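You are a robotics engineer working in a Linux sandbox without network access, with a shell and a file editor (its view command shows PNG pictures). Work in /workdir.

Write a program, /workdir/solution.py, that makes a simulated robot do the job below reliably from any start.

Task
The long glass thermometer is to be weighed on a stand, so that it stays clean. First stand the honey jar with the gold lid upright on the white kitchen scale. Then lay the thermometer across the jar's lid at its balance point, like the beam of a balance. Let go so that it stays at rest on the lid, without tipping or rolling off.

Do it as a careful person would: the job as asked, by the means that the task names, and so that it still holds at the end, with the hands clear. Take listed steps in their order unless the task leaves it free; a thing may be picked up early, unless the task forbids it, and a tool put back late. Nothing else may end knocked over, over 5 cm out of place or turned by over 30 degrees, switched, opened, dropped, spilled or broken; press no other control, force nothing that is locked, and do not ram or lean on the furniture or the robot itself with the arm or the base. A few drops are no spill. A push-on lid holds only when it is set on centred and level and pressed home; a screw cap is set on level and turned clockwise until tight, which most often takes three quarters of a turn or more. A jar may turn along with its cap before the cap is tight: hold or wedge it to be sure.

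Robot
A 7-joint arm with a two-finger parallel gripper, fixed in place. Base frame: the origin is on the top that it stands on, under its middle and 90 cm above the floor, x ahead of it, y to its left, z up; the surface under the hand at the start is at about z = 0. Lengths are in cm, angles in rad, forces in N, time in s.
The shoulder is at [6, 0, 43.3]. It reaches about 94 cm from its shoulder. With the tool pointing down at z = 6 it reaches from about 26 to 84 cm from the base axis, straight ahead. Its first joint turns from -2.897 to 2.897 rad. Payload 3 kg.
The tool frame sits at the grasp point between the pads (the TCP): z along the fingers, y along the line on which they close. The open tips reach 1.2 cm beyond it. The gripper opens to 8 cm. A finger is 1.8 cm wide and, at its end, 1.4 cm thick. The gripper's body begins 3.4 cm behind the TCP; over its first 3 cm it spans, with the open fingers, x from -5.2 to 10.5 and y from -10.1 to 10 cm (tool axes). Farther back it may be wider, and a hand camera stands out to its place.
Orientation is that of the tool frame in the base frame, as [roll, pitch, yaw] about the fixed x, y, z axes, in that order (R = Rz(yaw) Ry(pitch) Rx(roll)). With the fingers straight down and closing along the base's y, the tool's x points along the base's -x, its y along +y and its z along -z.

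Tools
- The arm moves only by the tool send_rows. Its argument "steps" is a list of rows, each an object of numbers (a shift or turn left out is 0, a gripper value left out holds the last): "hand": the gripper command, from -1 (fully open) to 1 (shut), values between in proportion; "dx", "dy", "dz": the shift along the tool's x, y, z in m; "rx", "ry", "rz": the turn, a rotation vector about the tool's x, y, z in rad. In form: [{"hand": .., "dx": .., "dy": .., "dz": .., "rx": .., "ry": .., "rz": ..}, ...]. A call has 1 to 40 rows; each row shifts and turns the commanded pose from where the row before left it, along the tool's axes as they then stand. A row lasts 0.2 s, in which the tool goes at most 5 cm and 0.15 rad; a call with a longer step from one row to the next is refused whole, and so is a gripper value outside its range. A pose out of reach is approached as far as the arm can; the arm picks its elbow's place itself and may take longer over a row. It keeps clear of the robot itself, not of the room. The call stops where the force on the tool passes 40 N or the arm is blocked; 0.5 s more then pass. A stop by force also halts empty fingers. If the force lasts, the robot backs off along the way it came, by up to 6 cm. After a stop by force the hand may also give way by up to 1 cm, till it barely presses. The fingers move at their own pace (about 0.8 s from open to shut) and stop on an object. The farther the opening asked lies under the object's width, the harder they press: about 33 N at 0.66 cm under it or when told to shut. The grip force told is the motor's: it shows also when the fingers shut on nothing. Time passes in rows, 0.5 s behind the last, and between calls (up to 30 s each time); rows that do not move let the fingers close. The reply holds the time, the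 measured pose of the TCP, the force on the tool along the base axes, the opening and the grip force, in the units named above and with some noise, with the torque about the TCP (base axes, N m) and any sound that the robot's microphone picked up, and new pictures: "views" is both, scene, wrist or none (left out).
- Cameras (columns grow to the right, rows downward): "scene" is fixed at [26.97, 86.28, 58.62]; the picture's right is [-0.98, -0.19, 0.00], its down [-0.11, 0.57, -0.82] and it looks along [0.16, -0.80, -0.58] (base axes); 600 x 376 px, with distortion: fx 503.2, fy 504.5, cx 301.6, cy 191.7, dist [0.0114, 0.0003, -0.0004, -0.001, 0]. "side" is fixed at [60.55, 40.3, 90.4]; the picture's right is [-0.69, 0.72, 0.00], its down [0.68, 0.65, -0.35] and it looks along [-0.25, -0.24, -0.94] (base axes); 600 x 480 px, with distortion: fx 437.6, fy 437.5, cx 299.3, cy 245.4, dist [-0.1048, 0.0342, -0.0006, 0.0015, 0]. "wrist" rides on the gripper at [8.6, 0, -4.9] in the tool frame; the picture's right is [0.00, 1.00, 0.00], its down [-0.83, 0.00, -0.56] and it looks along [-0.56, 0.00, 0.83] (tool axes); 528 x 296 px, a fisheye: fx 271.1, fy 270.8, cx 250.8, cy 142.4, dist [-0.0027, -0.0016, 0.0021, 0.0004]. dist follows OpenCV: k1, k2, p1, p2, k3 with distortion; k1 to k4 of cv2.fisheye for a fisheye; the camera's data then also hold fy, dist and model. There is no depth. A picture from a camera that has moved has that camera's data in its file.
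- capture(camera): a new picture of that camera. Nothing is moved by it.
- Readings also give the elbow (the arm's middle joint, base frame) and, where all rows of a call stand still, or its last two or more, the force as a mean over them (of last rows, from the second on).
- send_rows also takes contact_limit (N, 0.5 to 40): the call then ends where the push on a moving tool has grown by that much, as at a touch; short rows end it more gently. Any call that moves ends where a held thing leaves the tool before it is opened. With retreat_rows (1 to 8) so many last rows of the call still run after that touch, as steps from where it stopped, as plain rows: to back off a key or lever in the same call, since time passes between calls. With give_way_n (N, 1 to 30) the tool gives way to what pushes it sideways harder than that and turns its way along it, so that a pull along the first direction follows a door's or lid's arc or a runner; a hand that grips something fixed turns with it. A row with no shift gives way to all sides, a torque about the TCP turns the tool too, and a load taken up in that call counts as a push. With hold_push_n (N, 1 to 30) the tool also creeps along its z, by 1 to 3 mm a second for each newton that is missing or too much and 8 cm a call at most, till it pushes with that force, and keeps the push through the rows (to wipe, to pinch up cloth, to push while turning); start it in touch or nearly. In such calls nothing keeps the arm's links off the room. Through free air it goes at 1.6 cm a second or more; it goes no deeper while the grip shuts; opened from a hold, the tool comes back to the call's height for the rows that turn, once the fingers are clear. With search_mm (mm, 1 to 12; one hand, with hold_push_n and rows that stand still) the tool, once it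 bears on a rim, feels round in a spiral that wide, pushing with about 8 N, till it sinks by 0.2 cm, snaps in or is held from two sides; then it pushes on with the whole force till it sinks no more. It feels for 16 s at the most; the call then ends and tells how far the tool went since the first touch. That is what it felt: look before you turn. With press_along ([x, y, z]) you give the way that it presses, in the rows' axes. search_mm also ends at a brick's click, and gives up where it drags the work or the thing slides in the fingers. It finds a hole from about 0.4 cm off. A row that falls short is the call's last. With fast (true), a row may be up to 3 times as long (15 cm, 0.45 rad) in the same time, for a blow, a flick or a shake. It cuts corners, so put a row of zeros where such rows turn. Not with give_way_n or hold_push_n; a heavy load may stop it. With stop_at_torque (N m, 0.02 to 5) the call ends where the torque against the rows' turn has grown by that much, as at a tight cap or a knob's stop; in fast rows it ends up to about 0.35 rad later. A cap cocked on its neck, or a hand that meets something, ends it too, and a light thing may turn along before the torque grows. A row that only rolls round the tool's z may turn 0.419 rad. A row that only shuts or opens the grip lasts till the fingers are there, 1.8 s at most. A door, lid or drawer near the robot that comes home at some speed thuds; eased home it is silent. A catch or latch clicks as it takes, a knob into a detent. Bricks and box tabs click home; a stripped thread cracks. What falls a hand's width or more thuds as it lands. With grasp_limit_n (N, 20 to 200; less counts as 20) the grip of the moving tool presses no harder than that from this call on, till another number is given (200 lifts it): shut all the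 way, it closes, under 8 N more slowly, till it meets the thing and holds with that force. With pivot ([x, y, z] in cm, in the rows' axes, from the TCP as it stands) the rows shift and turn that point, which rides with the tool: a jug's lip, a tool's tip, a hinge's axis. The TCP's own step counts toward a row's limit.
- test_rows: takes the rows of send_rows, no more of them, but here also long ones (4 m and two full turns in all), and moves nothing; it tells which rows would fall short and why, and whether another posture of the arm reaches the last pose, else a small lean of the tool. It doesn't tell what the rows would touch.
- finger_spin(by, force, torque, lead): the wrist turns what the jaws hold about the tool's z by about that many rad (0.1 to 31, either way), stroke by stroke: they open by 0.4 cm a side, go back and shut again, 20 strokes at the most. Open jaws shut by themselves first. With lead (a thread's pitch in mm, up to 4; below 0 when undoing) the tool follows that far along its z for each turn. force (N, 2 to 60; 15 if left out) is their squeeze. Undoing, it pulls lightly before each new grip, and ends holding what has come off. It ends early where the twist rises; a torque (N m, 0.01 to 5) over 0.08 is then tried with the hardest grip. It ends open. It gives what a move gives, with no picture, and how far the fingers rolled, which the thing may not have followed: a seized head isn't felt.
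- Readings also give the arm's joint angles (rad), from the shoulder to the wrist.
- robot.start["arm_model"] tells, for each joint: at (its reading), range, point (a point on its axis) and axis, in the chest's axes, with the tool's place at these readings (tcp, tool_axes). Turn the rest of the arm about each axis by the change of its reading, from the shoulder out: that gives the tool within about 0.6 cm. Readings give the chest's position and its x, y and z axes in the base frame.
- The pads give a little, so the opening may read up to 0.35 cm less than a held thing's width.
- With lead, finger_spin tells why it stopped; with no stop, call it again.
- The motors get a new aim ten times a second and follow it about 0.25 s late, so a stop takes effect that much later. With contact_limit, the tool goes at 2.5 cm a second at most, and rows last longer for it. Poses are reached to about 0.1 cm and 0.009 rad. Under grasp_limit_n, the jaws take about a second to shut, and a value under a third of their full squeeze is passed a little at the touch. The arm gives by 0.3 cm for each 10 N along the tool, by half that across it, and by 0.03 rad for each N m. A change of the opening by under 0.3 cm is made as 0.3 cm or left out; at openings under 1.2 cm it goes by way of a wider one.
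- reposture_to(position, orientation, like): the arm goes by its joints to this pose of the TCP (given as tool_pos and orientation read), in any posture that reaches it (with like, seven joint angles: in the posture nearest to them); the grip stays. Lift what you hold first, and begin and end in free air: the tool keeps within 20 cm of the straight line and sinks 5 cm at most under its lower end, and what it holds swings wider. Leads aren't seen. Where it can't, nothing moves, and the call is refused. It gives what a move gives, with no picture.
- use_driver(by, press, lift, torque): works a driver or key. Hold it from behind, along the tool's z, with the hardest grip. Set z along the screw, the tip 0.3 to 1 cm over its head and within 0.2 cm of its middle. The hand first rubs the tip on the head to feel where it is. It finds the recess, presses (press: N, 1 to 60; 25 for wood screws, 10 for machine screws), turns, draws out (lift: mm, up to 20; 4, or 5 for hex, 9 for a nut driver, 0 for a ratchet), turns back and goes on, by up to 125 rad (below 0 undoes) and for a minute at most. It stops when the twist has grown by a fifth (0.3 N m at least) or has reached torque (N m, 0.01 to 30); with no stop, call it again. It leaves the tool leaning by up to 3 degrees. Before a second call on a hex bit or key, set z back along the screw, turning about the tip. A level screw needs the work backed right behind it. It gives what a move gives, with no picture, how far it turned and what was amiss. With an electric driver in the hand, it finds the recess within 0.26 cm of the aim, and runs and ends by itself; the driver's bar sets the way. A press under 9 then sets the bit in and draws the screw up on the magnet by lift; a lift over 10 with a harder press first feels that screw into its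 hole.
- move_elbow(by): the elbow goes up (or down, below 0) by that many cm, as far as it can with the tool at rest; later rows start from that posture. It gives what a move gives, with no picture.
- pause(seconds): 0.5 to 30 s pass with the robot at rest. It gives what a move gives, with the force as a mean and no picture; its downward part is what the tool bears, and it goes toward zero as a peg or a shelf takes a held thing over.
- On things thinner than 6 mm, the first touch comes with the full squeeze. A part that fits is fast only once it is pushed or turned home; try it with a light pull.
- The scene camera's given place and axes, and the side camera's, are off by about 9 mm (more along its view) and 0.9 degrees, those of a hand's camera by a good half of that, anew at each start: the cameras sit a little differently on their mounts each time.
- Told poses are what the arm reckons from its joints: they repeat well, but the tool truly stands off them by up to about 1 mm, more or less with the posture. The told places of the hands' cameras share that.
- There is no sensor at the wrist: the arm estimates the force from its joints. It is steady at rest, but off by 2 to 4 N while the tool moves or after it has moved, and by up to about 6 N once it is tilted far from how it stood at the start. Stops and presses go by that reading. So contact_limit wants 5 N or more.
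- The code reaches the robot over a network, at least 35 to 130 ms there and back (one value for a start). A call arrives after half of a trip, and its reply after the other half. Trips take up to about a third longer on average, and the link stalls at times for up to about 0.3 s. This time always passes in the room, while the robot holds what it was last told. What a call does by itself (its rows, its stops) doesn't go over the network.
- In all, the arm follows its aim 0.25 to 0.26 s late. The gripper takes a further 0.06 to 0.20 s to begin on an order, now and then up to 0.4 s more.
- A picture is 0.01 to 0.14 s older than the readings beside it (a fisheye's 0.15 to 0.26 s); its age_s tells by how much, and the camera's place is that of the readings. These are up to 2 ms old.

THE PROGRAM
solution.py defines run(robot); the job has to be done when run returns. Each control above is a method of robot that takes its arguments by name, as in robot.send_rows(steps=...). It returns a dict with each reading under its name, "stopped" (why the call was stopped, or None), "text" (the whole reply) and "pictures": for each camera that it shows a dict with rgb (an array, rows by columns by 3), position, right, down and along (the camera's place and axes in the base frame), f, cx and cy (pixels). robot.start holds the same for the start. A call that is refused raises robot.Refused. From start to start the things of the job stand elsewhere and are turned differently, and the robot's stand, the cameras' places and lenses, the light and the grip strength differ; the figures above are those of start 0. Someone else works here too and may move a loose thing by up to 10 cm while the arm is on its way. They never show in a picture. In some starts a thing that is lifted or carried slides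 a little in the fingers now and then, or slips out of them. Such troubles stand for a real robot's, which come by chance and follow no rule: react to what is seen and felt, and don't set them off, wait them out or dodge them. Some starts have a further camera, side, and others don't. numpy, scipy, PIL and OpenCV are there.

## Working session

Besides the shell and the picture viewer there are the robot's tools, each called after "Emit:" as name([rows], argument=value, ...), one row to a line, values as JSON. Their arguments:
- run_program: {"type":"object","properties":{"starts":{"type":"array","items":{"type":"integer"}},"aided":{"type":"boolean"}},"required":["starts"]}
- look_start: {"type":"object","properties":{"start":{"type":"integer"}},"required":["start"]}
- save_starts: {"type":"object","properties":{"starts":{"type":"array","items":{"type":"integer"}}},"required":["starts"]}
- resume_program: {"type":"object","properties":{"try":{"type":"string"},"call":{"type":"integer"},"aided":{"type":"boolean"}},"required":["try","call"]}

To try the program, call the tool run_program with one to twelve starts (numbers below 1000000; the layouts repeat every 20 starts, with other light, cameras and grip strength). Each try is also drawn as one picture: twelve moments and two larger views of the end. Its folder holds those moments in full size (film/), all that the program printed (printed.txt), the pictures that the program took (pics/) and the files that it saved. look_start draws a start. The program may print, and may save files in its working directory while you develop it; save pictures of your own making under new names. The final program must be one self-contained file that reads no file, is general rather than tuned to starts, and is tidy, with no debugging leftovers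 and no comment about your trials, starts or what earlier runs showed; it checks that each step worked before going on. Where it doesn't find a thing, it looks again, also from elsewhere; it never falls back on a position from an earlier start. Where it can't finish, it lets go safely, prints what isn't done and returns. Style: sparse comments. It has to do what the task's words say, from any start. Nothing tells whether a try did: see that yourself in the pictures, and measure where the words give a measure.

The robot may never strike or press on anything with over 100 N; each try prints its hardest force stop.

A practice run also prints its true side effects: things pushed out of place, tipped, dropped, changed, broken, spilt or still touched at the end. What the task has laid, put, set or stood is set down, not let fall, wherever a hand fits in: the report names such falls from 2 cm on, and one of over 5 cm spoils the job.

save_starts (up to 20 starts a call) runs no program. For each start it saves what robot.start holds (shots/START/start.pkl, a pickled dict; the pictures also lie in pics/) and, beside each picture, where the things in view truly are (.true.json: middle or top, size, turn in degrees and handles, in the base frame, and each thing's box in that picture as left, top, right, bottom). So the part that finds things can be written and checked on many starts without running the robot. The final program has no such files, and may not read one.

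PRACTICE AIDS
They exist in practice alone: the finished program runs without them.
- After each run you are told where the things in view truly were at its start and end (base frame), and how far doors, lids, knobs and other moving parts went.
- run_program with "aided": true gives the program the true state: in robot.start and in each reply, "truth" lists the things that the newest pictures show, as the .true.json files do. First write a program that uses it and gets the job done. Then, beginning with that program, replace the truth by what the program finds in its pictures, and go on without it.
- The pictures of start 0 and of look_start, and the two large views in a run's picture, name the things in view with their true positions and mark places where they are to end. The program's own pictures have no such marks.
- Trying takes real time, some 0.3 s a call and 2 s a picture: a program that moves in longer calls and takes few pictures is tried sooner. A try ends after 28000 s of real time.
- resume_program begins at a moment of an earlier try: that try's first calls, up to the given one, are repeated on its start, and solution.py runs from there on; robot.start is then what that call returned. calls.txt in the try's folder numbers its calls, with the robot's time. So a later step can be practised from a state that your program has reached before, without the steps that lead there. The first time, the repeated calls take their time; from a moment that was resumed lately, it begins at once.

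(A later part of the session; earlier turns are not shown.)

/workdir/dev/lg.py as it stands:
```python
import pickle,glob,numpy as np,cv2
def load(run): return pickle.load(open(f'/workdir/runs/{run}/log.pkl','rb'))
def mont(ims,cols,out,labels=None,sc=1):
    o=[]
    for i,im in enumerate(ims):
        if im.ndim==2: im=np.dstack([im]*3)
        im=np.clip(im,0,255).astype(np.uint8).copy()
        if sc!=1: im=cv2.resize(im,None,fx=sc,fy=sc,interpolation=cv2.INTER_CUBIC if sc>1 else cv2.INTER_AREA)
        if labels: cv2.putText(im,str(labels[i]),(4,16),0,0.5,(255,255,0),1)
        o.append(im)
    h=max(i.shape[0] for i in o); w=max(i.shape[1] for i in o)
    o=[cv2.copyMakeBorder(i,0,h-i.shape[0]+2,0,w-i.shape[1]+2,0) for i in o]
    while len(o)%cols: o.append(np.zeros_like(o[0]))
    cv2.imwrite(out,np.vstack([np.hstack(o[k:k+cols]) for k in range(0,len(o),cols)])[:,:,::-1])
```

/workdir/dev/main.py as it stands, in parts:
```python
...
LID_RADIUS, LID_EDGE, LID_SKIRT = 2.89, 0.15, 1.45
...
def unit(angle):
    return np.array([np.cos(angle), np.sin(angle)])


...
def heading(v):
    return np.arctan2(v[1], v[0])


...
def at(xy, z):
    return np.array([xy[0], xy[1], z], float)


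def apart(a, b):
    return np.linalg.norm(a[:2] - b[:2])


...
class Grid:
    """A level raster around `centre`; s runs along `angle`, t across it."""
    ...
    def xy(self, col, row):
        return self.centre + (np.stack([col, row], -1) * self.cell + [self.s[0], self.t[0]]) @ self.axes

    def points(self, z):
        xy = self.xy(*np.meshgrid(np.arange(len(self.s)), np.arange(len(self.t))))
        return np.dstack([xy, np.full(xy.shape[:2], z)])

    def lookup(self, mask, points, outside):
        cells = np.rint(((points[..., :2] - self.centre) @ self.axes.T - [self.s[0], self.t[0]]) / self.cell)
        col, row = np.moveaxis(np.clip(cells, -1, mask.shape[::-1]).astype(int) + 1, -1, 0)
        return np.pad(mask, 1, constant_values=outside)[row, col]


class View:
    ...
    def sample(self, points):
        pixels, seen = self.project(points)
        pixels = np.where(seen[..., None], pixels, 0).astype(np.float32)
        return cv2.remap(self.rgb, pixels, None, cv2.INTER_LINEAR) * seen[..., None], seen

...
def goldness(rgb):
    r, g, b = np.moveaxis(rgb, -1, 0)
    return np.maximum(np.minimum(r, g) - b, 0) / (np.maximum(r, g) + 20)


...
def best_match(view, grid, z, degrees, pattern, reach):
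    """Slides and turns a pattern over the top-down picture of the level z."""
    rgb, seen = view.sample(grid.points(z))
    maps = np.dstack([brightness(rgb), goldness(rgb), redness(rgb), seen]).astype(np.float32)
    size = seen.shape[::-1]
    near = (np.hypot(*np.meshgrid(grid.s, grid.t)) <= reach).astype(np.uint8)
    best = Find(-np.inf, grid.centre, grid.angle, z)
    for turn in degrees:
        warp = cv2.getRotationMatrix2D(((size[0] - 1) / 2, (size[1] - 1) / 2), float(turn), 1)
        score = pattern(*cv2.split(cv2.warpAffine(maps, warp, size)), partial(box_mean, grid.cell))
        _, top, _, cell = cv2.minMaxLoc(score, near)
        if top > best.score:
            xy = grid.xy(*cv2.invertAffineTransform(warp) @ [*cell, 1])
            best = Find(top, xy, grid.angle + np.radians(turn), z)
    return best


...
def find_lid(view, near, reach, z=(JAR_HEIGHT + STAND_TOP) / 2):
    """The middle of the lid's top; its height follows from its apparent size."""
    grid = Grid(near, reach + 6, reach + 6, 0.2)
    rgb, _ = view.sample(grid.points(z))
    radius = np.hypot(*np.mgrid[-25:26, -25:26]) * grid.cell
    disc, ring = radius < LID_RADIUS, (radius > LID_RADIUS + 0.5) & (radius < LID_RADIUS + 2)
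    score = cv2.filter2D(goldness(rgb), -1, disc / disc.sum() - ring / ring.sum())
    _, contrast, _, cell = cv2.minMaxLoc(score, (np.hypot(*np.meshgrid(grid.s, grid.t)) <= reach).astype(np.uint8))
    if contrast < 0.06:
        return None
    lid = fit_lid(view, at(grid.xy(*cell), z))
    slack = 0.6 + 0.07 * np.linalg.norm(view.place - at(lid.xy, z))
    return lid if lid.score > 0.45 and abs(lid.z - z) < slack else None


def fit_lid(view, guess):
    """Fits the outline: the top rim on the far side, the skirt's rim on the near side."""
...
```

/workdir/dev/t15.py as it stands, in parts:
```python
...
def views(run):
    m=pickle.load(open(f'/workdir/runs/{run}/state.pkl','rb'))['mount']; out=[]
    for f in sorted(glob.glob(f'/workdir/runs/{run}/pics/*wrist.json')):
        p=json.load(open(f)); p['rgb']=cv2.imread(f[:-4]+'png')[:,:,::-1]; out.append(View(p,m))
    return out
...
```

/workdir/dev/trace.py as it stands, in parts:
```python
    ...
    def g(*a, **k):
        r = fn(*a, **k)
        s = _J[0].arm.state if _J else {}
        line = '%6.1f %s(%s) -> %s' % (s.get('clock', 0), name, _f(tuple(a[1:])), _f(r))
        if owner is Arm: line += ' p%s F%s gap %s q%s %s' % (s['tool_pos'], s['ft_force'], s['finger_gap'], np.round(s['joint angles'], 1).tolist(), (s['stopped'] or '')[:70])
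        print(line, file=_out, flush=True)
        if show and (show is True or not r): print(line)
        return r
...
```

Emit:
run_program(starts=[22,27,39,30,31,34,36,38,21,28])

```text
start 22: the program ran to its end; ended at 199 s after 100 calls; force stops 0; side effects: none; picture: runs/021_start22/film.png
truly, at the start (base frame, cm): honey jar middle [53.7, 37.8, 4.8], turned 118.0 degrees; kitchen scale pan top [33.1, 23.5, 1.8], turned -135.0 degrees; lab thermometer middle [58.5, 23.1, 0.6], turned 69.0 degrees; lid middle [53.7, 37.8, 9.3], turned 118.0 degrees; kitchen scale tare button middle [21.8, 26.9, 1.9], slid to -0.0 (shut 0.0, open 0.2); kitchen scale middle [31.8, 24.7, 0.9], turned -135.0 degrees
truly, at the end (base frame, cm): honey jar middle [33.1, 23.4, 6.6], turned 115.0 degrees; kitchen scale pan top [33.1, 23.5, 1.8], turned -135.0 degrees; lab thermometer middle [32.9, 22.7, 12.3], turned 68.0 degrees; lid middle [33.1, 23.4, 11.1], turned 115.0 degrees; kitchen scale middle [31.8, 24.7, 0.9], turned -135.0 degrees; kitchen scale tare button middle [21.8, 26.9, 1.9], slid to -0.0 (shut 0.0, open 0.2); kettle lid middle [77.8, 8.8, 21.5], turned to -0.0 degrees (shut 0.0, open 82.0); kettle switch middle [70.2, 16.8, 3.8], turned to 0.0 degrees (shut 0.0, open 14.0); stock pot lid middle [38.5, -27.2, 27.9], turned -127.0 degrees; kettle middle [75.1, 8.1, 11.4], turned -165.0 degrees
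truly, parts that move: kitchen scale tare button slides from 0 (shut) to 2 (open) mm: -0 at the start, -0 to -0 on the way, -0 at the end; kettle lid turns from 0 (shut) to 82 (open) degrees: -0 at the start, -0 to -0 on the way, -0 at the end; kettle switch turns from 0 (shut) to 14 (open) degrees: 0 at the start, 0 to 0 on the way, 0 at the end; narrow top drawer slides from 0 (shut) to 420 (open) mm: 0 at the start, 0 to 0 on the way, 0 at the end
  42.2 carry_jar() -> False
 134.3 pull_rod_clear([60.3, 27.03] arr arr) -> None
 198.6 rod_on_lid() -> <0.59 33.15,22.69 68d z12.35>
Done: the jar stands on the scale and the thermometer rests on its lid.
clock 198.6 views 11

start 27: the program ran to its end; ended at 121 s after 62 calls; force stops 0; side effects: none; picture: runs/021_start27/film.png
truly, at the start (base frame, cm): honey jar middle [65.3, 47.7, 4.8], turned 113.0 degrees; kitchen scale pan top [36.6, 27.0, 1.8], turned -135.0 degrees; lab thermometer middle [56.6, 22.4, 0.6], turned 37.0 degrees; lid middle [65.3, 47.7, 9.3], turned 113.0 degrees; kitchen scale tare button middle [25.4, 30.5, 1.9], slid to -0.0 (shut 0.0, open 0.2); kitchen scale middle [35.3, 28.3, 0.9], turned -135.0 degrees
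truly, at the end (base frame, cm): honey jar middle [36.7, 26.9, 6.6], turned 112.0 degrees; kitchen scale pan top [36.6, 27.0, 1.8], turned -135.0 degrees; lab thermometer middle [36.0, 26.6, 12.3], turned 37.0 degrees; lid middle [36.7, 26.9, 11.1], turned 112.0 degrees; kitchen scale tare button middle [25.4, 30.5, 1.9], slid to -0.0 (shut 0.0, open 0.2); kitchen scale middle [35.3, 28.3, 0.9], turned -135.0 degrees
truly, parts that move: kitchen scale tare button slides from 0 (shut) to 2 (open) mm: -0 at the start, -0 to -0 on the way, -0 at the end; kettle switch turns from 0 (shut) to 14 (open) degrees: 0 at the start, 0 to 0 on the way, 0 at the end; kettle lid turns from 0 (shut) to 82 (open) degrees: -0 at the start, -0 to -0 on the way, -0 at the end; narrow top drawer slides from 0 (shut) to 420 (open) mm: 0 at the start, 0 to 0 on the way, 0 at the end; narrow middle drawer slides from 0 (shut) to 420 (open) mm: 0 at the start, 0 to 0 on the way, 0 at the end
 120.8 rod_on_lid() -> <0.61 36.08,26.78 36d z12.35>
Done: the jar stands on the scale and the thermometer rests on its lid.
clock 120.8 views 7

start 39: the program ran to its end; ended at 226 s after 114 calls; force stops 0; side effects: none; picture: runs/021_start39/film.png
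truly, at the start (base frame, cm): honey jar middle [61.1, 44.1, 4.8], turned 45.0 degrees; kitchen scale pan top [33.1, 23.5, 1.8], turned -135.0 degrees; lab thermometer middle [61.4, 19.1, 0.6], turned -128.0 degrees; lid middle [61.1, 44.1, 9.3], turned 45.0 degrees; kitchen scale middle [31.8, 24.8, 0.9], turned -135.0 degrees; kettle switch middle [70.2, 16.9, 3.8], turned to 0.0 degrees (shut 0.0, open 14.0); kettle lid middle [77.8, 8.8, 21.5], turned to -0.0 degrees (shut 0.0, open 82.0); kettle middle [75.1, 8.2, 11.4], turned -165.0 degrees; kitchen scale tare button middle [21.8, 26.9, 1.9], slid to -0.0 (shut 0.0, open 0.2); kettle base middle [78.1, 9.0, 1.2], turned -165.0 degrees; measuring jug middle [85.9, 36.5, 7.3], turned -135.0 degrees
truly, at the end (base frame, cm): honey jar middle [61.1, 44.1, 4.8], turned 45.0 degrees; kitchen scale pan top [33.1, 23.5, 1.8], turned -135.0 degrees; lab thermometer middle [61.4, 19.1, 0.6], turned -128.0 degrees; lid middle [61.1, 44.1, 9.3], turned 45.0 degrees; kitchen scale middle [31.8, 24.8, 0.9], turned -135.0 degrees; kitchen scale tare button middle [21.8, 26.9, 1.9], slid to -0.0 (shut 0.0, open 0.2); kettle switch middle [70.2, 16.9, 3.8], turned to 0.0 degrees (shut 0.0, open 14.0); kettle lid middle [77.8, 8.8, 21.5], turned to -0.0 degrees (shut 0.0, open 82.0); kettle middle [75.1, 8.2, 11.4], turned -165.0 degrees; narrow top drawer middle [32.5, 17.0, -15.2], slid to 0.0 (shut 0.0, open 42.0)
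truly, parts that move: kettle switch turns from 0 (shut) to 14 (open) degrees: 0 at the start, 0 to 0 on the way, 0 at the end; kettle lid turns from 0 (shut) to 82 (open) degrees: -0 at the start, -0 to -0 on the way, -0 at the end; kitchen scale tare button slides from 0 (shut) to 2 (open) mm: -0 at the start, -0 to -0 on the way, -0 at the end; narrow top drawer slides from 0 (shut) to 420 (open) mm: 0 at the start, 0 to 0 on the way, 0 at the end
  34.7 grip_jar(0.63) -> False
  60.8 grip_jar(0.63) -> False
  87.2 grip_jar(0.63) -> False
 113.2 grip_jar(1.33) -> False
 138.5 grip_jar(-0.07) -> False
 165.2 grip_jar(0.63) -> False
 192.0 grip_jar(2.03) -> False
 217.0 grip_jar(0.63) -> False
Not done (the jar could not be set on the pan): the jar is not on the scale and the thermometer is not balanced on the lid.
clock 226.1 views 19

start 30: the program ran to its end; ended at 194 s after 91 calls; force stops 0; side effects: none; picture: runs/021_start30/film.png
truly, at the start (base frame, cm): honey jar middle [55.3, 45.3, 4.8], turned 130.0 degrees; kitchen scale pan top [33.1, 23.5, 1.8], turned -135.0 degrees; lab thermometer middle [58.7, 19.0, 0.6], turned -152.0 degrees; lid middle [55.3, 45.3, 9.3], turned 130.0 degrees; kitchen scale tare button middle [21.8, 26.9, 1.9], slid to -0.0 (shut 0.0, open 0.2); kitchen scale middle [31.8, 24.8, 0.9], turned -135.0 degrees
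truly, at the end (base frame, cm): honey jar middle [33.4, 23.2, 6.6], turned 130.0 degrees; kitchen scale pan top [33.1, 23.5, 1.8], turned -135.0 degrees; lab thermometer middle [34.1, 23.5, 12.3], turned -152.0 degrees; lid middle [33.4, 23.2, 11.1], turned 130.0 degrees; kitchen scale middle [31.8, 24.8, 0.9], turned -135.0 degrees; kitchen scale tare button middle [21.8, 26.9, 1.9], slid to -0.0 (shut 0.0, open 0.2); kettle lid middle [77.8, 8.8, 21.5], turned to -0.0 degrees (shut 0.0, open 82.0); kettle switch middle [70.2, 16.9, 3.8], turned to 0.0 degrees (shut 0.0, open 14.0); stock pot lid middle [38.5, -27.2, 27.9], turned -127.0 degrees; kettle middle [75.1, 8.2, 11.4], turned -165.0 degrees
truly, parts that move: kitchen scale tare button slides from 0 (shut) to 2 (open) mm: -0 at the start, -0 to -0 on the way, -0 at the end; kettle lid turns from 0 (shut) to 82 (open) degrees: -0 at the start, -0 to -0 on the way, -0 at the end; kettle switch turns from 0 (shut) to 14 (open) degrees: 0 at the start, 0 to 0 on the way, 0 at the end; narrow top drawer slides from 0 (shut) to 420 (open) mm: 0 at the start, 0 to 0 on the way, 0 at the end; narrow middle drawer slides from 0 (shut) to 420 (open) mm: 0 at the start, 0 to 0 on the way, 0 at the end
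  95.8 grip_rod([58.1, 18.51] True) -> False
 132.1 pull_rod_clear([53.27, 14.14] arr arr) -> None
 193.6 rod_on_lid() -> <0.60 34.10,23.33 208d z12.35>
Done: the jar stands on the scale and the thermometer rests on its lid.
clock 193.6 views 10

start 31: the program ran to its end; ended at 138 s after 68 calls; force stops 0; side effects: none; picture: runs/021_start31/film.png
truly, at the start (base frame, cm): honey jar middle [57.9, 51.1, 4.8], turned -157.0 degrees; kitchen scale pan top [33.1, 23.5, 1.8], turned -135.0 degrees; lab thermometer middle [59.1, 23.5, 0.6], turned -128.0 degrees; lid middle [57.9, 51.1, 9.3], turned -157.0 degrees; kettle lid middle [77.8, 8.8, 21.5], turned to -0.0 degrees (shut 0.0, open 82.0); kettle middle [75.1, 8.2, 11.4], turned -165.0 degrees; kettle switch middle [70.2, 16.9, 3.8], turned to 0.0 degrees (shut 0.0, open 14.0); stock pot lid middle [38.5, -27.2, 27.9], turned -127.0 degrees; kitchen scale middle [31.8, 24.8, 0.9], turned -135.0 degrees; stock pot middle [38.5, -27.2, 16.1], turned -127.0 degrees; kitchen scale tare button middle [21.8, 26.9, 1.9], slid to -0.0 (shut 0.0, open 0.2); kettle base middle [78.1, 9.0, 1.2], turned -165.0 degrees
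truly, at the end (base frame, cm): honey jar middle [33.2, 23.3, 6.6], turned -157.0 degrees; kitchen scale pan top [33.1, 23.5, 1.8], turned -135.0 degrees; lab thermometer middle [33.6, 24.0, 12.3], turned -128.0 degrees; lid middle [33.2, 23.3, 11.1], turned -157.0 degrees; kitchen scale middle [31.8, 24.8, 0.9], turned -135.0 degrees; kitchen scale tare button middle [21.8, 26.9, 1.9], slid to -0.0 (shut 0.0, open 0.2); kettle lid middle [77.8, 8.8, 21.5], turned to -0.0 degrees (shut 0.0, open 82.0); kettle switch middle [70.2, 16.9, 3.8], turned to 0.0 degrees (shut 0.0, open 14.0); stock pot lid middle [38.5, -27.2, 27.9], turned -127.0 degrees; kettle middle [75.1, 8.2, 11.4], turned -165.0 degrees
truly, parts that move: kettle lid turns from 0 (shut) to 82 (open) degrees: -0 at the start, -0 to -0 on the way, -0 at the end; kettle switch turns from 0 (shut) to 14 (open) degrees: 0 at the start, 0 to 0 on the way, 0 at the end; kitchen scale tare button slides from 0 (shut) to 2 (open) mm: -0 at the start, -0 to -0 on the way, -0 at the end; narrow top drawer slides from 0 (shut) to 420 (open) mm: 0 at the start, 0 to 0 on the way, 0 at the end; induction plate heat dial turns from 210 (shut) to 0 (open) degrees: 210 at the start, 210 to 210 on the way, 210 at the end
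 137.5 rod_on_lid() -> <0.58 33.58,23.77 232d z12.35>
Done: the jar stands on the scale and the thermometer rests on its lid.
clock 137.5 views 10

start 34: the program ran to its end; ended at 135 s after 68 calls; force stops 0; side effects: none; picture: runs/021_start34/film.png
truly, at the start (base frame, cm): honey jar middle [54.2, 39.9, 4.8], turned -49.0 degrees; kitchen scale pan top [33.1, 23.5, 1.8], turned -135.0 degrees; lab thermometer middle [56.4, 16.8, 0.6], turned 56.0 degrees; lid middle [54.2, 39.9, 9.3], turned -49.0 degrees; kettle lid middle [77.8, 8.8, 21.5], turned to -0.0 degrees (shut 0.0, open 82.0); kitchen scale middle [31.8, 24.8, 0.9], turned -135.0 degrees; kettle switch middle [70.2, 16.9, 3.8], turned to 0.0 degrees (shut 0.0, open 14.0); kettle middle [75.1, 8.2, 11.4], turned -165.0 degrees; stock pot lid middle [38.5, -27.2, 27.9], turned -127.0 degrees; kitchen scale tare button middle [21.8, 26.9, 1.9], slid to -0.0 (shut 0.0, open 0.2)
truly, at the end (base frame, cm): honey jar middle [33.7, 23.4, 6.6], turned -48.0 degrees; kitchen scale pan top [33.1, 23.5, 1.8], turned -135.0 degrees; lab thermometer middle [33.1, 22.9, 12.3], turned 56.0 degrees; lid middle [33.7, 23.4, 11.1], turned -48.0 degrees; kitchen scale middle [31.8, 24.8, 0.9], turned -135.0 degrees; kitchen scale tare button middle [21.8, 26.9, 1.9], slid to -0.0 (shut 0.0, open 0.2); kettle lid middle [77.8, 8.8, 21.5], turned to -0.0 degrees (shut 0.0, open 82.0); kettle switch middle [70.2, 16.9, 3.8], turned to 0.0 degrees (shut 0.0, open 14.0); stock pot lid middle [38.5, -27.2, 27.9], turned -127.0 degrees; kettle middle [75.1, 8.2, 11.4], turned -165.0 degrees
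truly, parts that move: kettle lid turns from 0 (shut) to 82 (open) degrees: -0 at the start, -0 to -0 on the way, -0 at the end; kettle switch turns from 0 (shut) to 14 (open) degrees: 0 at the start, 0 to 0 on the way, 0 at the end; kitchen scale tare button slides from 0 (shut) to 2 (open) mm: -0 at the start, -0 to -0 on the way, -0 at the end; narrow top drawer slides from 0 (shut) to 420 (open) mm: 0 at the start, 0 to 0 on the way, 0 at the end
 134.7 rod_on_lid() -> <0.60 33.22,22.79 56d z12.35>
Done: the jar stands on the scale and the thermometer rests on its lid.
clock 134.7 views 10

start 36: the program ran to its end; ended at 128 s after 64 calls; force stops 0; side effects: none; picture: runs/021_start36/film.png
truly, at the start (base frame, cm): honey jar middle [59.5, 44.8, 4.8], turned 113.0 degrees; kitchen scale pan top [36.6, 27.0, 1.8], turned -135.0 degrees; lab thermometer middle [57.6, 19.6, 0.6], turned 51.0 degrees; lid middle [59.5, 44.8, 9.3], turned 113.0 degrees; kitchen scale tare button middle [25.4, 30.5, 1.9], slid to -0.0 (shut 0.0, open 0.2); kitchen scale middle [35.4, 28.3, 0.9], turned -135.0 degrees
truly, at the end (base frame, cm): honey jar middle [36.5, 27.2, 6.6], turned 114.0 degrees; kitchen scale pan top [36.6, 27.0, 1.8], turned -135.0 degrees; lab thermometer middle [35.9, 26.5, 12.3], turned 51.0 degrees; lid middle [36.5, 27.2, 11.1], turned 114.0 degrees; kitchen scale tare button middle [25.4, 30.5, 1.9], slid to -0.0 (shut 0.0, open 0.2); kitchen scale middle [35.4, 28.3, 0.9], turned -135.0 degrees
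truly, parts that move: kitchen scale tare button slides from 0 (shut) to 2 (open) mm: -0 at the start, -0 to -0 on the way, -0 at the end; kettle lid turns from 0 (shut) to 82 (open) degrees: -0 at the start, -0 to -0 on the way, -0 at the end; kettle switch turns from 0 (shut) to 14 (open) degrees: 0 at the start, 0 to 0 on the way, 0 at the end; narrow top drawer slides from 0 (shut) to 420 (open) mm: 0 at the start, 0 to 0 on the way, 0 at the end; induction plate heat dial turns from 210 (shut) to 0 (open) degrees: 210 at the start, 210 to 210 on the way, 210 at the end; narrow middle drawer slides from 0 (shut) to 420 (open) mm: 0 at the start, 0 to 0 on the way, 0 at the end
 128.4 rod_on_lid() -> <0.62 35.88,26.74 51d z12.35>
Done: the jar stands on the scale and the thermometer rests on its lid.
clock 128.4 views 8

start 38: the program ran to its end; ended at 133 s after 64 calls; force stops 0; side effects: none; picture: runs/021_start38/film.png
truly, at the start (base frame, cm): honey jar middle [57.3, 43.5, 4.8], turned -167.0 degrees; kitchen scale pan top [33.1, 23.5, 1.8], turned -135.0 degrees; lab thermometer middle [58.3, 25.0, 0.6], turned -127.0 degrees; lid middle [57.3, 43.5, 9.3], turned -167.0 degrees; stock pot lid middle [38.5, -27.2, 27.9], turned -127.0 degrees; stock pot middle [38.5, -27.2, 16.1], turned -127.0 degrees; kettle lid middle [77.8, 8.8, 21.5], turned to -0.0 degrees (shut 0.0, open 82.0); induction plate plug middle [74.3, -27.6, 22.0], turned -135.0 degrees; induction plate middle [37.1, -25.8, 3.3], turned -135.0 degrees; kettle middle [75.1, 8.2, 11.4], turned -165.0 degrees; kettle switch middle [70.2, 16.9, 3.8], turned to 0.0 degrees (shut 0.0, open 14.0); induction plate heat dial middle [19.0, -19.0, 3.7], turned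 to 210.0 degrees (shut 210.0, open 0.0); induction plate cord middle [69.0, -27.2, 5.4]; kitchen scale middle [31.8, 24.8, 0.9], turned -135.0 degrees
truly, at the end (base frame, cm): honey jar middle [33.0, 23.4, 6.6], turned -167.0 degrees; kitchen scale pan top [33.1, 23.5, 1.8], turned -135.0 degrees; lab thermometer middle [33.4, 24.2, 12.3], turned -127.0 degrees; lid middle [33.0, 23.4, 11.1], turned -167.0 degrees; kitchen scale middle [31.8, 24.8, 0.9], turned -135.0 degrees; kitchen scale tare button middle [21.8, 26.9, 1.9], slid to -0.0 (shut 0.0, open 0.2); kettle lid middle [77.8, 8.8, 21.5], turned to -0.0 degrees (shut 0.0, open 82.0); kettle switch middle [70.2, 16.9, 3.8], turned to 0.0 degrees (shut 0.0, open 14.0); kettle middle [75.1, 8.2, 11.4], turned -165.0 degrees; stock pot lid middle [38.5, -27.2, 27.9], turned -127.0 degrees
truly, parts that move: kettle lid turns from 0 (shut) to 82 (open) degrees: -0 at the start, -0 to -0 on the way, -0 at the end; kettle switch turns from 0 (shut) to 14 (open) degrees: 0 at the start, 0 to 0 on the way, 0 at the end; induction plate heat dial turns from 210 (shut) to 0 (open) degrees: 210 at the start, 210 to 210 on the way, 210 at the end; kitchen scale tare button slides from 0 (shut) to 2 (open) mm: -0 at the start, -0 to -0 on the way, -0 at the end; narrow top drawer slides from 0 (shut) to 420 (open) mm: 0 at the start, 0 to 0 on the way, 0 at the end
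 132.7 rod_on_lid() -> <0.53 33.15,23.89 232d z12.35>
Done: the jar stands on the scale and the thermometer rests on its lid.
clock 132.7 views 8

start 21: the program ran to its end; ended at 224 s after 114 calls; force stops 0; side effects: none; picture: runs/021_start21/film.png
truly, at the start (base frame, cm): honey jar middle [51.7, 38.3, 4.8], turned -93.0 degrees; kitchen scale pan top [33.1, 23.5, 1.8], turned -135.0 degrees; lab thermometer middle [54.3, 15.8, 0.6], turned 23.0 degrees; lid middle [51.7, 38.3, 9.3], turned -93.0 degrees; stock pot lid middle [38.5, -27.2, 27.9], turned -127.0 degrees; induction plate plug middle [74.3, -27.6, 22.0], turned -135.0 degrees; stock pot middle [38.5, -27.2, 16.1], turned -127.0 degrees; kettle lid middle [77.8, 8.8, 21.5], turned to -0.0 degrees (shut 0.0, open 82.0); induction plate cord middle [69.0, -27.2, 5.4]; kettle middle [75.1, 8.2, 11.4], turned -165.0 degrees; induction plate middle [37.1, -25.8, 3.3], turned -135.0 degrees; kettle switch middle [70.2, 16.9, 3.8], turned to 0.0 degrees (shut 0.0, open 14.0); kettle base middle [78.1, 9.0, 1.2], turned -165.0 degrees; induction plate heat dial middle [19.0, -19.0, 3.7], turned to 210.0 degrees (shut 210.0, open 0.0)
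truly, at the end (base frame, cm): honey jar middle [51.7, 38.3, 4.8], turned -93.0 degrees; kitchen scale pan top [33.1, 23.5, 1.8], turned -135.0 degrees; lab thermometer middle [54.3, 15.8, 0.6], turned 23.0 degrees; lid middle [51.7, 38.3, 9.3], turned -93.0 degrees; kitchen scale middle [31.8, 24.8, 0.9], turned -135.0 degrees; kitchen scale tare button middle [21.8, 26.9, 1.9], slid to -0.0 (shut 0.0, open 0.2); kettle switch middle [70.2, 16.9, 3.8], turned to 0.0 degrees (shut 0.0, open 14.0); kettle lid middle [77.8, 8.8, 21.5], turned to -0.0 degrees (shut 0.0, open 82.0); kettle middle [75.1, 8.2, 11.4], turned -165.0 degrees; narrow top drawer middle [32.5, 17.0, -15.2], slid to 0.0 (shut 0.0, open 42.0)
truly, parts that move: kettle lid turns from 0 (shut) to 82 (open) degrees: -0 at the start, -0 to -0 on the way, -0 at the end; kettle switch turns from 0 (shut) to 14 (open) degrees: 0 at the start, 0 to 0 on the way, 0 at the end; induction plate heat dial turns from 210 (shut) to 0 (open) degrees: 210 at the start, 210 to 210 on the way, 210 at the end; kitchen scale tare button slides from 0 (shut) to 2 (open) mm: -0 at the start, -0 to -0 on the way, -0 at the end; narrow top drawer slides from 0 (shut) to 420 (open) mm: 0 at the start, 0 to 0 on the way, 0 at the end
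  35.5 grip_jar(0.64) -> False
  61.5 grip_jar(0.64) -> False
  87.5 grip_jar(0.64) -> False
 113.3 grip_jar(1.34) -> False
 138.1 grip_jar(-0.06) -> False
 164.5 grip_jar(0.64) -> False
 191.3 grip_jar(2.04) -> False
 215.3 grip_jar(0.64) -> False
Not done (the jar could not be set on the pan): the jar is not on the scale and the thermometer is not balanced on the lid.
clock 224.4 views 19

start 28: the program ran to its end; ended at 215 s after 114 calls; force stops 0; side effects: none; picture: runs/021_start28/film.png
truly, at the start (base frame, cm): honey jar middle [48.6, 41.4, 4.8], turned -70.0 degrees; kitchen scale pan top [33.1, 23.5, 1.8], turned -135.0 degrees; lab thermometer middle [61.1, 21.2, 0.6], turned -133.0 degrees; lid middle [48.6, 41.4, 9.3], turned -70.0 degrees; kettle lid middle [77.8, 8.8, 21.5], turned to -0.0 degrees (shut 0.0, open 82.0); kettle middle [75.1, 8.1, 11.4], turned -165.0 degrees; stock pot lid middle [38.5, -27.2, 27.9], turned -127.0 degrees; kettle switch middle [70.2, 16.8, 3.8], turned to 0.0 degrees (shut 0.0, open 14.0); stock pot middle [38.5, -27.2, 16.1], turned -127.0 degrees; induction plate plug middle [74.3, -27.6, 22.0], turned -135.0 degrees; kitchen scale middle [31.8, 24.7, 0.9], turned -135.0 degrees; kettle base middle [78.1, 9.0, 1.2], turned -165.0 degrees
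truly, at the end (base frame, cm): honey jar middle [48.6, 41.4, 4.8], turned -70.0 degrees; kitchen scale pan top [33.1, 23.5, 1.8], turned -135.0 degrees; lab thermometer middle [61.1, 21.2, 0.6], turned -133.0 degrees; lid middle [48.6, 41.4, 9.3], turned -70.0 degrees; kitchen scale middle [31.8, 24.7, 0.9], turned -135.0 degrees; kitchen scale tare button middle [21.8, 26.9, 1.9], slid to -0.0 (shut 0.0, open 0.2); kettle switch middle [70.2, 16.8, 3.8], turned to 0.0 degrees (shut 0.0, open 14.0); kettle lid middle [77.8, 8.8, 21.5], turned to -0.0 degrees (shut 0.0, open 82.0); kettle middle [75.1, 8.1, 11.4], turned -165.0 degrees
truly, parts that move: kettle lid turns from 0 (shut) to 82 (open) degrees: -0 at the start, -0 to -0 on the way, -0 at the end; kettle switch turns from 0 (shut) to 14 (open) degrees: 0 at the start, 0 to 0 on the way, 0 at the end; kitchen scale tare button slides from 0 (shut) to 2 (open) mm: -0 at the start, -0 to -0 on the way, -0 at the end
  33.5 grip_jar(0.71) -> False
  58.5 grip_jar(0.71) -> False
  83.4 grip_jar(0.71) -> False
 108.3 grip_jar(1.41) -> False
 132.1 grip_jar(0.01) -> False
 157.6 grip_jar(0.71) -> False
 183.4 grip_jar(2.11) -> False
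 206.3 grip_jar(0.71) -> False
Not done (the jar could not be set on the pan): the jar is not on the scale and the thermometer is not balanced on the lid.
clock 214.9 views 19
```

```bash
cd /workdir && for r in 39 21 28; do grep -B5 -m1 'grip_jar' runs/021_start$r/trace.txt | cut -c1-130; done; for r in 22 27 30 31 34 36 38; do grep -B2 -m1 'grip_jar' runs/021_start$r/trace.txt | head -1| cut -c1-130; done
cd dev && cat > t16.py <<'EOF'
from t15 import *
ims=[];lab=[]
for r in (39,21,28,27):
    run=f'021_start{r}'; V=views(run); v=[v for v in V if 13.2<v.told_place[2]<13.9][0]
    u=V[V.index(v)-1]
    lid=find_lid(u,u.place[:2]+8.6*unit(heading(u.told_axes[:,2])),5,10.)
    grid=Grid(lid.xy,18,18,0.2); rgb,seen=v.sample(grid.points(lid.z))
    radius=np.hypot(*np.mgrid[-25:26,-25:26])*0.2; disc,ring=radius<LID_RADIUS,(radius>LID_RADIUS+.5)&(radius<LID_RADIUS+2)
    sc=cv2.filter2D(goldness(rgb),-1,disc/disc.sum()-ring/ring.sum()); _,c,_,cell=cv2.minMaxLoc(sc)
    f=fit_lid(v,at(grid.xy(*cell),lid.z)); g=fit_lid(v,at(lid.xy,lid.z))
    print(r,'contrast %.2f'%c,'peak off',(grid.xy(*cell)-lid.xy).round(1),'fit %.2f'%f.score,(f.xy-lid.xy).round(2),round(f.z,2),'| direct %.2f'%g.score,(g.xy-lid.xy).round(2),round(g.z,2))
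    ims.append(v.rgb); lab.append(run)
mont(ims,2,'a.png',lab)
EOF
python3 t16.py
```

```text
  25.6 swing([61.1, 44.23, 23.0] 0.63) -> True p[61.08, 44.23, 23.01] F[-1.1, 0.1, 1.0] gap 8.01 q[0.7, 0.7, -0.0, 1.5, 0.0, 0.9, 
  30.1 move([61.1, 44.23, 13.37] 2) -> True p[61.12, 44.21, 13.36] F[-1.4, 0.0, 0.2] gap 8.01 q[0.7, 0.9, -0.0, 1.5, 0.0, 0.7, 0.0
  31.1 find_lid([61.1, 44.23] 12 9.87) -> <1.00 60.99,44.26 0d z9.98>
  33.7 move([60.99, 44.26, 8.63] 1) -> True p[60.98, 44.25, 8.62] F[-0.9, 0.9, -0.3] gap 8.01 q[0.7, 1.0, -0.0, 1.5, 0.0, 0.7, 0.0
  34.7 find_lid([60.99, 44.26] 12 9.98) -> None
  34.7 grip_jar(0.63) -> False
  26.4 swing([51.63, 38.24, 23.0] 0.64) -> True p[51.69, 38.21, 23.02] F[-1.0, -1.8, 0.8] gap 8.01 q[0.7, 0.4, -0.0, 2.0, 0.0, 0.7
  30.8 move([51.63, 38.24, 13.75] 2) -> True p[51.65, 38.27, 13.78] F[0.0, 0.7, 0.5] gap 8.01 q[0.7, 0.6, -0.0, 2.0, 0.0, 0.5, 0.1
  31.8 find_lid([51.63, 38.24] 12 10.25) -> <1.00 51.73,38.29 0d z10.03>
  34.5 move([51.73, 38.29, 8.68] 1) -> True p[51.69, 38.32, 8.6] F[-0.5, -0.7, -0.3] gap 8.01 q[0.7, 0.7, -0.0, 2.0, 0.0, 0.4, 0.1
  35.5 find_lid([51.73, 38.29] 12 10.03) -> None
  35.5 grip_jar(0.64) -> False
  24.6 swing([48.3, 41.18, 23.0] 0.71) -> True p[48.29, 41.21, 22.97] F[1.0, -1.8, 0.7] gap 8.01 q[0.8, 0.4, -0.0, 2.1, 0.0, 0.7, 
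  28.8 move([48.3, 41.18, 13.91] 2) -> True p[48.29, 41.2, 13.9] F[-1.4, -0.7, 0.1] gap 8.01 q[0.8, 0.6, -0.0, 2.0, 0.0, 0.5, 0.1]
  29.8 find_lid([48.3, 41.18] 12 10.41) -> <1.00 48.52,41.40 0d z9.95>
  32.5 move([48.52, 41.4, 8.6] 1) -> True p[48.51, 41.36, 8.53] F[-0.4, -0.4, 0.7] gap 8.01 q[0.8, 0.7, -0.0, 2.0, 0.0, 0.4, 0.1] 
  33.5 find_lid([48.52, 41.4] 12 9.95) -> None
  33.5 grip_jar(0.71) -> False
  34.0 find_lid([53.75, 37.84] 12 10.08) -> <1.00 53.75,37.89 0d z9.96>
  34.9 find_lid([65.23, 47.87] 12 9.96) -> <1.00 65.23,47.93 0d z9.94>
  35.5 find_lid([55.21, 45.26] 12 10.13) -> <1.00 55.28,45.32 0d z10.07>
  34.3 find_lid([57.86, 51.08] 12 10.01) -> <1.00 57.89,51.14 0d z9.96>
  35.1 find_lid([54.11, 39.9] 12 9.96) -> <0.99 54.15,39.91 0d z9.88>
  34.6 find_lid([59.3, 44.91] 12 10.16) -> <0.98 59.39,44.97 0d z10.06>
  34.8 find_lid([57.15, 43.46] 12 10.11) -> <1.00 57.21,43.52 0d z10.02>
39 contrast 0.12 peak off [-3.4 -2.4] fit 0.08 [-2.92 -2.01] 9.27 | direct 0.78 [-0.01 -0.  ] 10.05
21 contrast 0.12 peak off [-3.6 -2.8] fit 0.16 [-2.89 -2.09] 9.36 | direct 0.78 [-0.07 -0.02] 10.1
28 contrast 0.14 peak off [-2.8 -2.8] fit 0.14 [-2.26 -2.09] 9.24 | direct 0.78 [-0.08 -0.04] 10.11
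27 contrast 0.25 peak off [-1.4 -0.8] fit 1.00 [0.01 0.06] 9.94 | direct 1.00 [0.02 0.06] 9.94
```

View /workdir/dev/a.png

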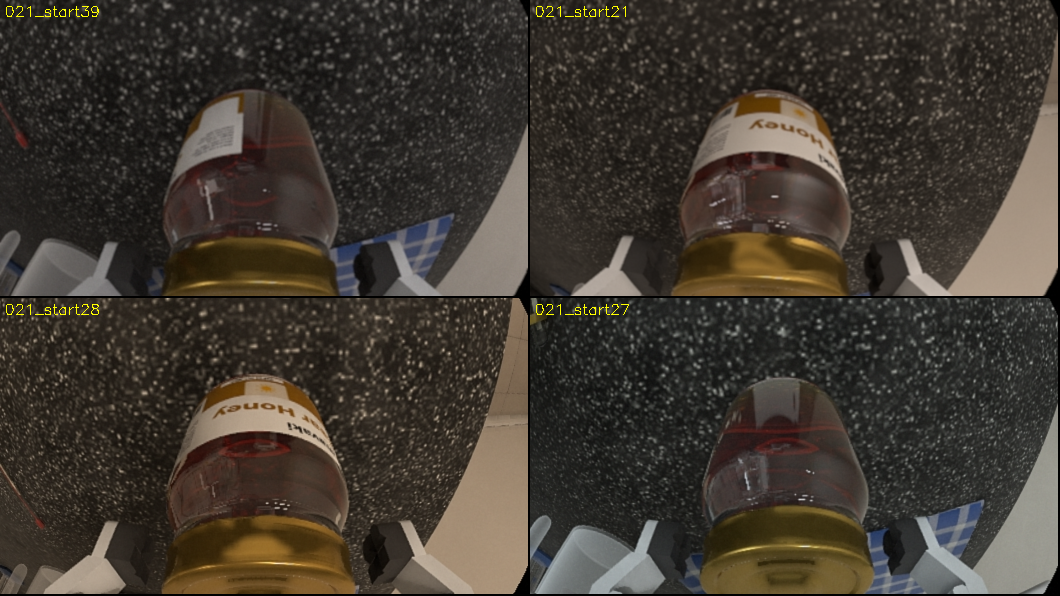

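```bash
cd /workdir/dev && python3 - <<'EOF'
s=open('main.py').read()
def rep(a,b):
    global s
    assert s.count(a)==1,a
    s=s.replace(a,b)
rep("""    _, contrast, _, cell = cv2.minMaxLoc(score, (np.hypot(*np.meshgrid(grid.s, grid.t)) <= reach).astype(np.uint8))
    if contrast < 0.06:
        return None
    lid = fit_lid(view, at(grid.xy(*cell), z))
""","""    cell = cv2.minMaxLoc(score, grid.within(reach))[3]
    lid = max((fit_lid(view, at(xy, z)) for xy in (grid.xy(*cell), near)), key=lambda found: found.score)
""")
rep("""    near = (np.hypot(*np.meshgrid(grid.s, grid.t)) <= reach).astype(np.uint8)
""","""    near = grid.within(reach)
""")
rep("""    def lookup(self, mask, points, outside):
""","""    def within(self, reach):
        return (np.hypot(*np.meshgrid(self.s, self.t)) <= reach).astype(np.uint8)

    def lookup(self, mask, points, outside):
""")
open('main.py','w').write(s)
EOF
cat > t17.py <<'EOF'
from t15 import *
import copy
for r,truth in ((39,(61.1,44.1)),(21,(51.7,38.3)),(28,(48.6,41.4))):
    run=f'021_start{r}'; V=views(run); vs=[v for v in V if 13.2<v.told_place[2]<13.9]
    for crop in (0,12,24,36):
        o=[]
        for v in vs[:1]+vs[3:5]:
            w=copy.copy(v); w.rgb=v.rgb[:296-crop]
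            for d in ((0,0,0),(0.3,-0.3,0.45),(0,0,-0.5)):
                f=find_lid(w,np.array(truth)+d[:2],3,10+d[2]); o.append('None' if f is None else '%.2f/%.1f/%+.1f'%(f.score,apart(f.xy,np.array(truth)),f.z-10))
        print(r,crop,*o)
# absent lid: false positives in high views
n=0;fp=0
for run in ('021_start22','021_start27','021_start31','021_start36','012_start22','012_start25'):
    for v in views(run):
        if v.place[2]<25: continue
        for near in ((70,20),(45,0),(70,58),(30,45)):
            f=find_lid(v,np.array(near,float),10); n+=1
            if f: fp+=1; print(run,near,round(f.score,2),f.xy.round(1),round(f.z,1))
print(n,fp)
EOF
python3 t17.py
```

```text
39 0 0.78/0.2/+0.0 0.78/0.2/+0.0 0.80/0.2/+0.0 0.78/0.2/+0.1 0.78/0.2/+0.1 0.78/0.2/+0.1 0.78/0.3/+0.2 0.78/0.3/+0.1 0.80/0.3/+0.2
39 12 0.78/0.2/+0.0 0.78/0.2/+0.0 0.78/0.2/+0.0 0.78/0.2/+0.1 0.78/0.2/+0.1 0.78/0.2/+0.1 0.78/0.3/+0.1 0.78/0.3/+0.1 0.78/0.3/+0.1
39 24 0.78/0.2/+0.0 0.78/0.2/+0.0 0.78/0.2/+0.0 0.78/0.2/+0.1 0.78/0.2/+0.1 0.78/0.2/+0.1 0.78/0.3/+0.1 0.78/0.3/+0.2 0.78/0.3/+0.1
39 36 0.62/0.3/+0.2 0.60/0.3/+0.1 0.62/0.3/+0.2 0.62/0.4/+0.4 0.60/0.4/+0.4 0.62/0.3/+0.3 0.62/0.5/+0.3 0.62/0.6/+0.4 0.64/0.5/+0.4
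21 0 0.78/0.1/+0.1 0.78/0.1/+0.1 0.80/0.1/+0.1 0.80/0.1/+0.1 0.78/0.1/+0.0 0.82/0.0/+0.0 0.82/0.1/+0.0 0.82/0.1/+0.0 0.82/0.1/-0.0
21 12 0.78/0.1/+0.1 0.78/0.1/+0.1 0.78/0.1/+0.1 0.80/0.1/+0.1 0.78/0.1/+0.0 0.80/0.1/+0.1 0.78/0.1/+0.0 0.78/0.1/+0.0 0.78/0.1/-0.0
21 24 0.78/0.1/+0.1 0.78/0.1/+0.1 0.78/0.0/+0.1 0.80/0.1/+0.1 0.78/0.1/+0.1 0.80/0.1/+0.1 0.78/0.1/+0.0 0.78/0.1/+0.0 0.78/0.1/-0.0
21 36 0.64/0.2/+0.2 0.67/0.2/+0.2 0.67/0.2/+0.2 0.67/0.1/+0.1 0.67/0.1/+0.1 0.67/0.1/+0.1 0.71/0.1/+0.0 0.73/0.0/+0.1 0.73/0.0/+0.0
28 0 0.76/0.2/+0.1 0.78/0.2/+0.1 0.87/0.1/+0.1 0.96/0.1/-0.1 0.93/0.1/-0.1 0.93/0.1/-0.1 0.93/0.0/-0.1 0.89/0.0/-0.0 0.93/0.0/-0.1
28 12 0.76/0.2/+0.1 0.76/0.2/+0.2 0.76/0.2/+0.1 0.76/0.1/+0.0 0.76/0.1/+0.0 0.76/0.1/+0.0 0.76/0.1/+0.0 0.76/0.1/+0.0 0.76/0.1/+0.0
28 24 0.76/0.2/+0.1 0.76/0.2/+0.2 0.76/0.2/+0.1 0.76/0.1/+0.0 0.76/0.1/+0.0 0.76/0.1/+0.0 0.76/0.1/+0.0 0.76/0.1/+0.0 0.76/0.1/+0.0
28 36 0.76/0.2/+0.1 0.76/0.2/+0.2 0.76/0.2/+0.1 0.76/0.1/+0.0 0.76/0.1/+0.0 0.76/0.1/+0.0 0.76/0.1/+0.0 0.76/0.1/+0.0 0.76/0.1/+0.0
021_start27 (70, 58) 0.77 [65.9 48.3] 9.4
021_start27 (70, 58) 0.92 [65.6 48.4] 9.4
021_start27 (70, 58) 0.89 [65.4 47.9] 9.7
276 3
```

```bash
cd /workdir && grep -B14 -m1 'grip_rod' runs/021_start30/trace.txt | cut -c1-200; echo; grep -A22 -m1 'stand_jar' runs/021_start22/trace.txt | cut -c1-120; grep -B2 -m1 carry_jar runs/021_start22/trace.txt | cut -c1-200
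```

```text
  64.2 jar_on_pan(.) -> True
  64.2 stand_jar() -> None
  65.7 set_gap(8) -> None p[39.48, 15.17, 26.95] F[0.4, 1.0, 0.3] gap 7.94 q[0.4, -0.2, -0.0, 2.8, -0.0, 0.6, -1.8] 
  68.7 swing([48.53, 11.99, 27.0] 0.48) -> True p[48.57, 12.01, 27.03] F[-0.1, 0.4, 2.1] gap 7.94 q[0.2, -0.0, 0.0, 2.6, 0.0, 0.6, -0.2] 
  69.6 find_rod([57.85, 16.82] 14) -> <0.82 58.72,18.83 208d z0.55>
  69.6 locate(. . <0.53 57.85,16.82 207d z0.55> .) -> <0.82 58.72,18.83 208d z0.55>
  75.1 swing([61.49, 16.88, 27.0] 2.30 -0.35) -> True p[61.46, 16.89, 26.98] F[-0.8, -1.1, 1.4] gap 7.94 q[0.7, 0.3, -0.3, 2.2, -0.4, 0.6, -1.6] 
  76.1 look_down([59.43, 19.21] arr) -> True
  76.1 find_room(arr arr) -> [58.1, 18.51] True
  79.4 set_gap(3) -> None p[61.46, 16.87, 26.97] F[-0.8, -1.1, 1.3] gap 2.98 q[0.7, 0.3, -0.3, 2.2, -0.4, 0.6, -1.6] 
  82.1 swing([58.1, 18.51, 27.0] 0.49) -> True p[58.12, 18.54, 27.0] F[1.3, -1.6, 1.0] gap 2.98 q[0.4, 0.2, -0.0, 2.2, 0.0, 0.7, -0.2] 
  90.1 move([58.1, 18.51, 8.5] 1.50) -> True p[58.11, 18.47, 8.59] F[0.2, -0.1, 1.5] gap 2.98 q[0.4, 0.7, -0.0, 2.1, 0.0, 0.3, -0.2] 
  91.1 find_rod([58.72, 18.83] 12) -> <0.41 58.74,19.04 208d z0.55>
  95.8 move([58.02, 18.65, 1.3] 0.50) -> False p[58.08, 18.58, 2.32] F[-0.8, 1.3, 3.0] gap 2.99 q[0.4, 0.8, -0.0, 2.1, 0.0, 0.2, -0.2] stopped in row 15: the force on the tool changed by as much as wa
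  95.8 grip_rod([58.1, 18.51] True) -> False

  98.8 stand_jar() -> None
 100.2 set_gap(8) -> None p[39.53, 15.09, 27.0] F[-0.3, -1.3, -0.1] gap 7.96 q[0.4, -0.2, -0.0, 2.8, -0.0, 0.6, -1.8] 
 102.1 swing([54.5, 12.92, 27.0] 1.19) -> True p[54.51, 12.88, 27.01] F[-0.4, -0.4, -0.8] gap 7.96 q[0.3, 0.1, -0.0, 2.4
 103.0 find_rod([58.4, 22.67] 14) -> <0.72 58.77,23.12 69d z0.55>
 103.0 locate(. . <0.68 58.40,22.67 68d z0.55> .) -> <0.72 58.77,23.12 69d z0.55>
 107.9 swing([63.03, 23.11, 27.0] 2.60 -0.35) -> True p[63.03, 23.11, 26.94] F[-0.3, -0.8, 0.7] gap 7.96 q[0.8, 0.4, -0.
 108.9 look_down([59.58, 25.17] arr) -> True
 108.9 look_down([59.03, 23.77] [[9.59, -4.3]]) -> False
 108.9 find_room(arr arr) -> [59.03, 23.77] False
 108.9 find_room(arr arr) -> [60.3, 27.03] True
 113.4 set_gap(3) -> None p[63.05, 23.11, 26.95] F[0.0, -0.6, 0.4] gap 2.97 q[0.8, 0.4, -0.4, 2.1, -0.3, 0.5, -1.9] 
 115.7 swing([60.3, 27.03, 27.0] 1.20) -> True p[60.3, 27.09, 26.97] F[1.4, -1.5, 0.0] gap 2.97 q[0.5, 0.4, -0.0, 2.0, 0
 123.7 move([60.3, 27.03, 8.5] 1.50) -> True p[60.31, 26.98, 8.53] F[-0.6, -0.5, 1.0] gap 2.97 q[0.5, 0.8, -0.0, 1.9, -0
 127.2 move([60.3, 27.03, 1.3] 0.50) -> True p[60.33, 27.04, 1.38] F[0.2, -0.4, -0.8] gap 2.97 q[0.5, 0.9, 0.0, 1.8, -0.
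 129.4 set_gap(0) -> None p[60.33, 27.04, 1.36] F[0.2, -0.3, -0.8] gap 0.97 q[0.5, 0.9, 0.0, 1.8, -0.0, 0.4, -0.7] 
 129.4 grip_rod([60.3, 27.03]) -> True
 131.6 move([60.3, 27.03, 1.6]) -> True p[60.3, 27.01, 1.61] F[-0.2, -0.9, -2.0] gap 0.97 q[0.5, 0.9, 0.0, 1.8, -0.0, 0.
 133.3 move([58.8, 29.63, 1.6]) -> True p[58.79, 29.6, 1.59] F[0.8, -1.6, -0.1] gap 0.97 q[0.5, 0.9, 0.0, 1.8, -0.0, 0.4
 134.3 move([58.8, 29.63, 1.3] 0.30) -> True p[58.81, 29.63, 1.34] F[0.7, -1.0, 1.6] gap 0.97 q[0.5, 0.9, 0.0, 1.8, -0.0
 134.3 touch_down(1.30) -> False p[58.81, 29.63, 1.34] F[0.7, -1.0, 1.6] gap 0.97 q[0.5, 0.9, 0.0, 1.8, -0.0, 0.4, -0.7]
 134.3 pull_rod_clear([60.3, 27.03] arr arr) -> None
 136.1 set_gap(1.60) -> None p[58.8, 29.63, 1.34] F[0.7, -1.1, 0.9] gap 1.57 q[0.5, 0.9, 0.0, 1.8, -0.0, 0.4, -0.7] 
 137.8 set_gap(4) -> None p[58.8, 29.63, 1.33] F[0.7, -1.1, 0.9] gap 3.98 q[0.5, 0.9, 0.0, 1.8, -0.0, 0.4, -0.7] 
  40.6 holds_jar() -> True
  42.2 move([33.08, 23.33, 13.15]) -> False p[48.38, 34.09, 13.24] F[0.3, 0.0, -1.6] gap 0.92 q[0.7, 0.5, -0.0, 2.2, 0.0, 0.4, 0.1] stopped in row 5: the held thing left the tool; the commanded pose i
  42.2 carry_jar() -> False
```

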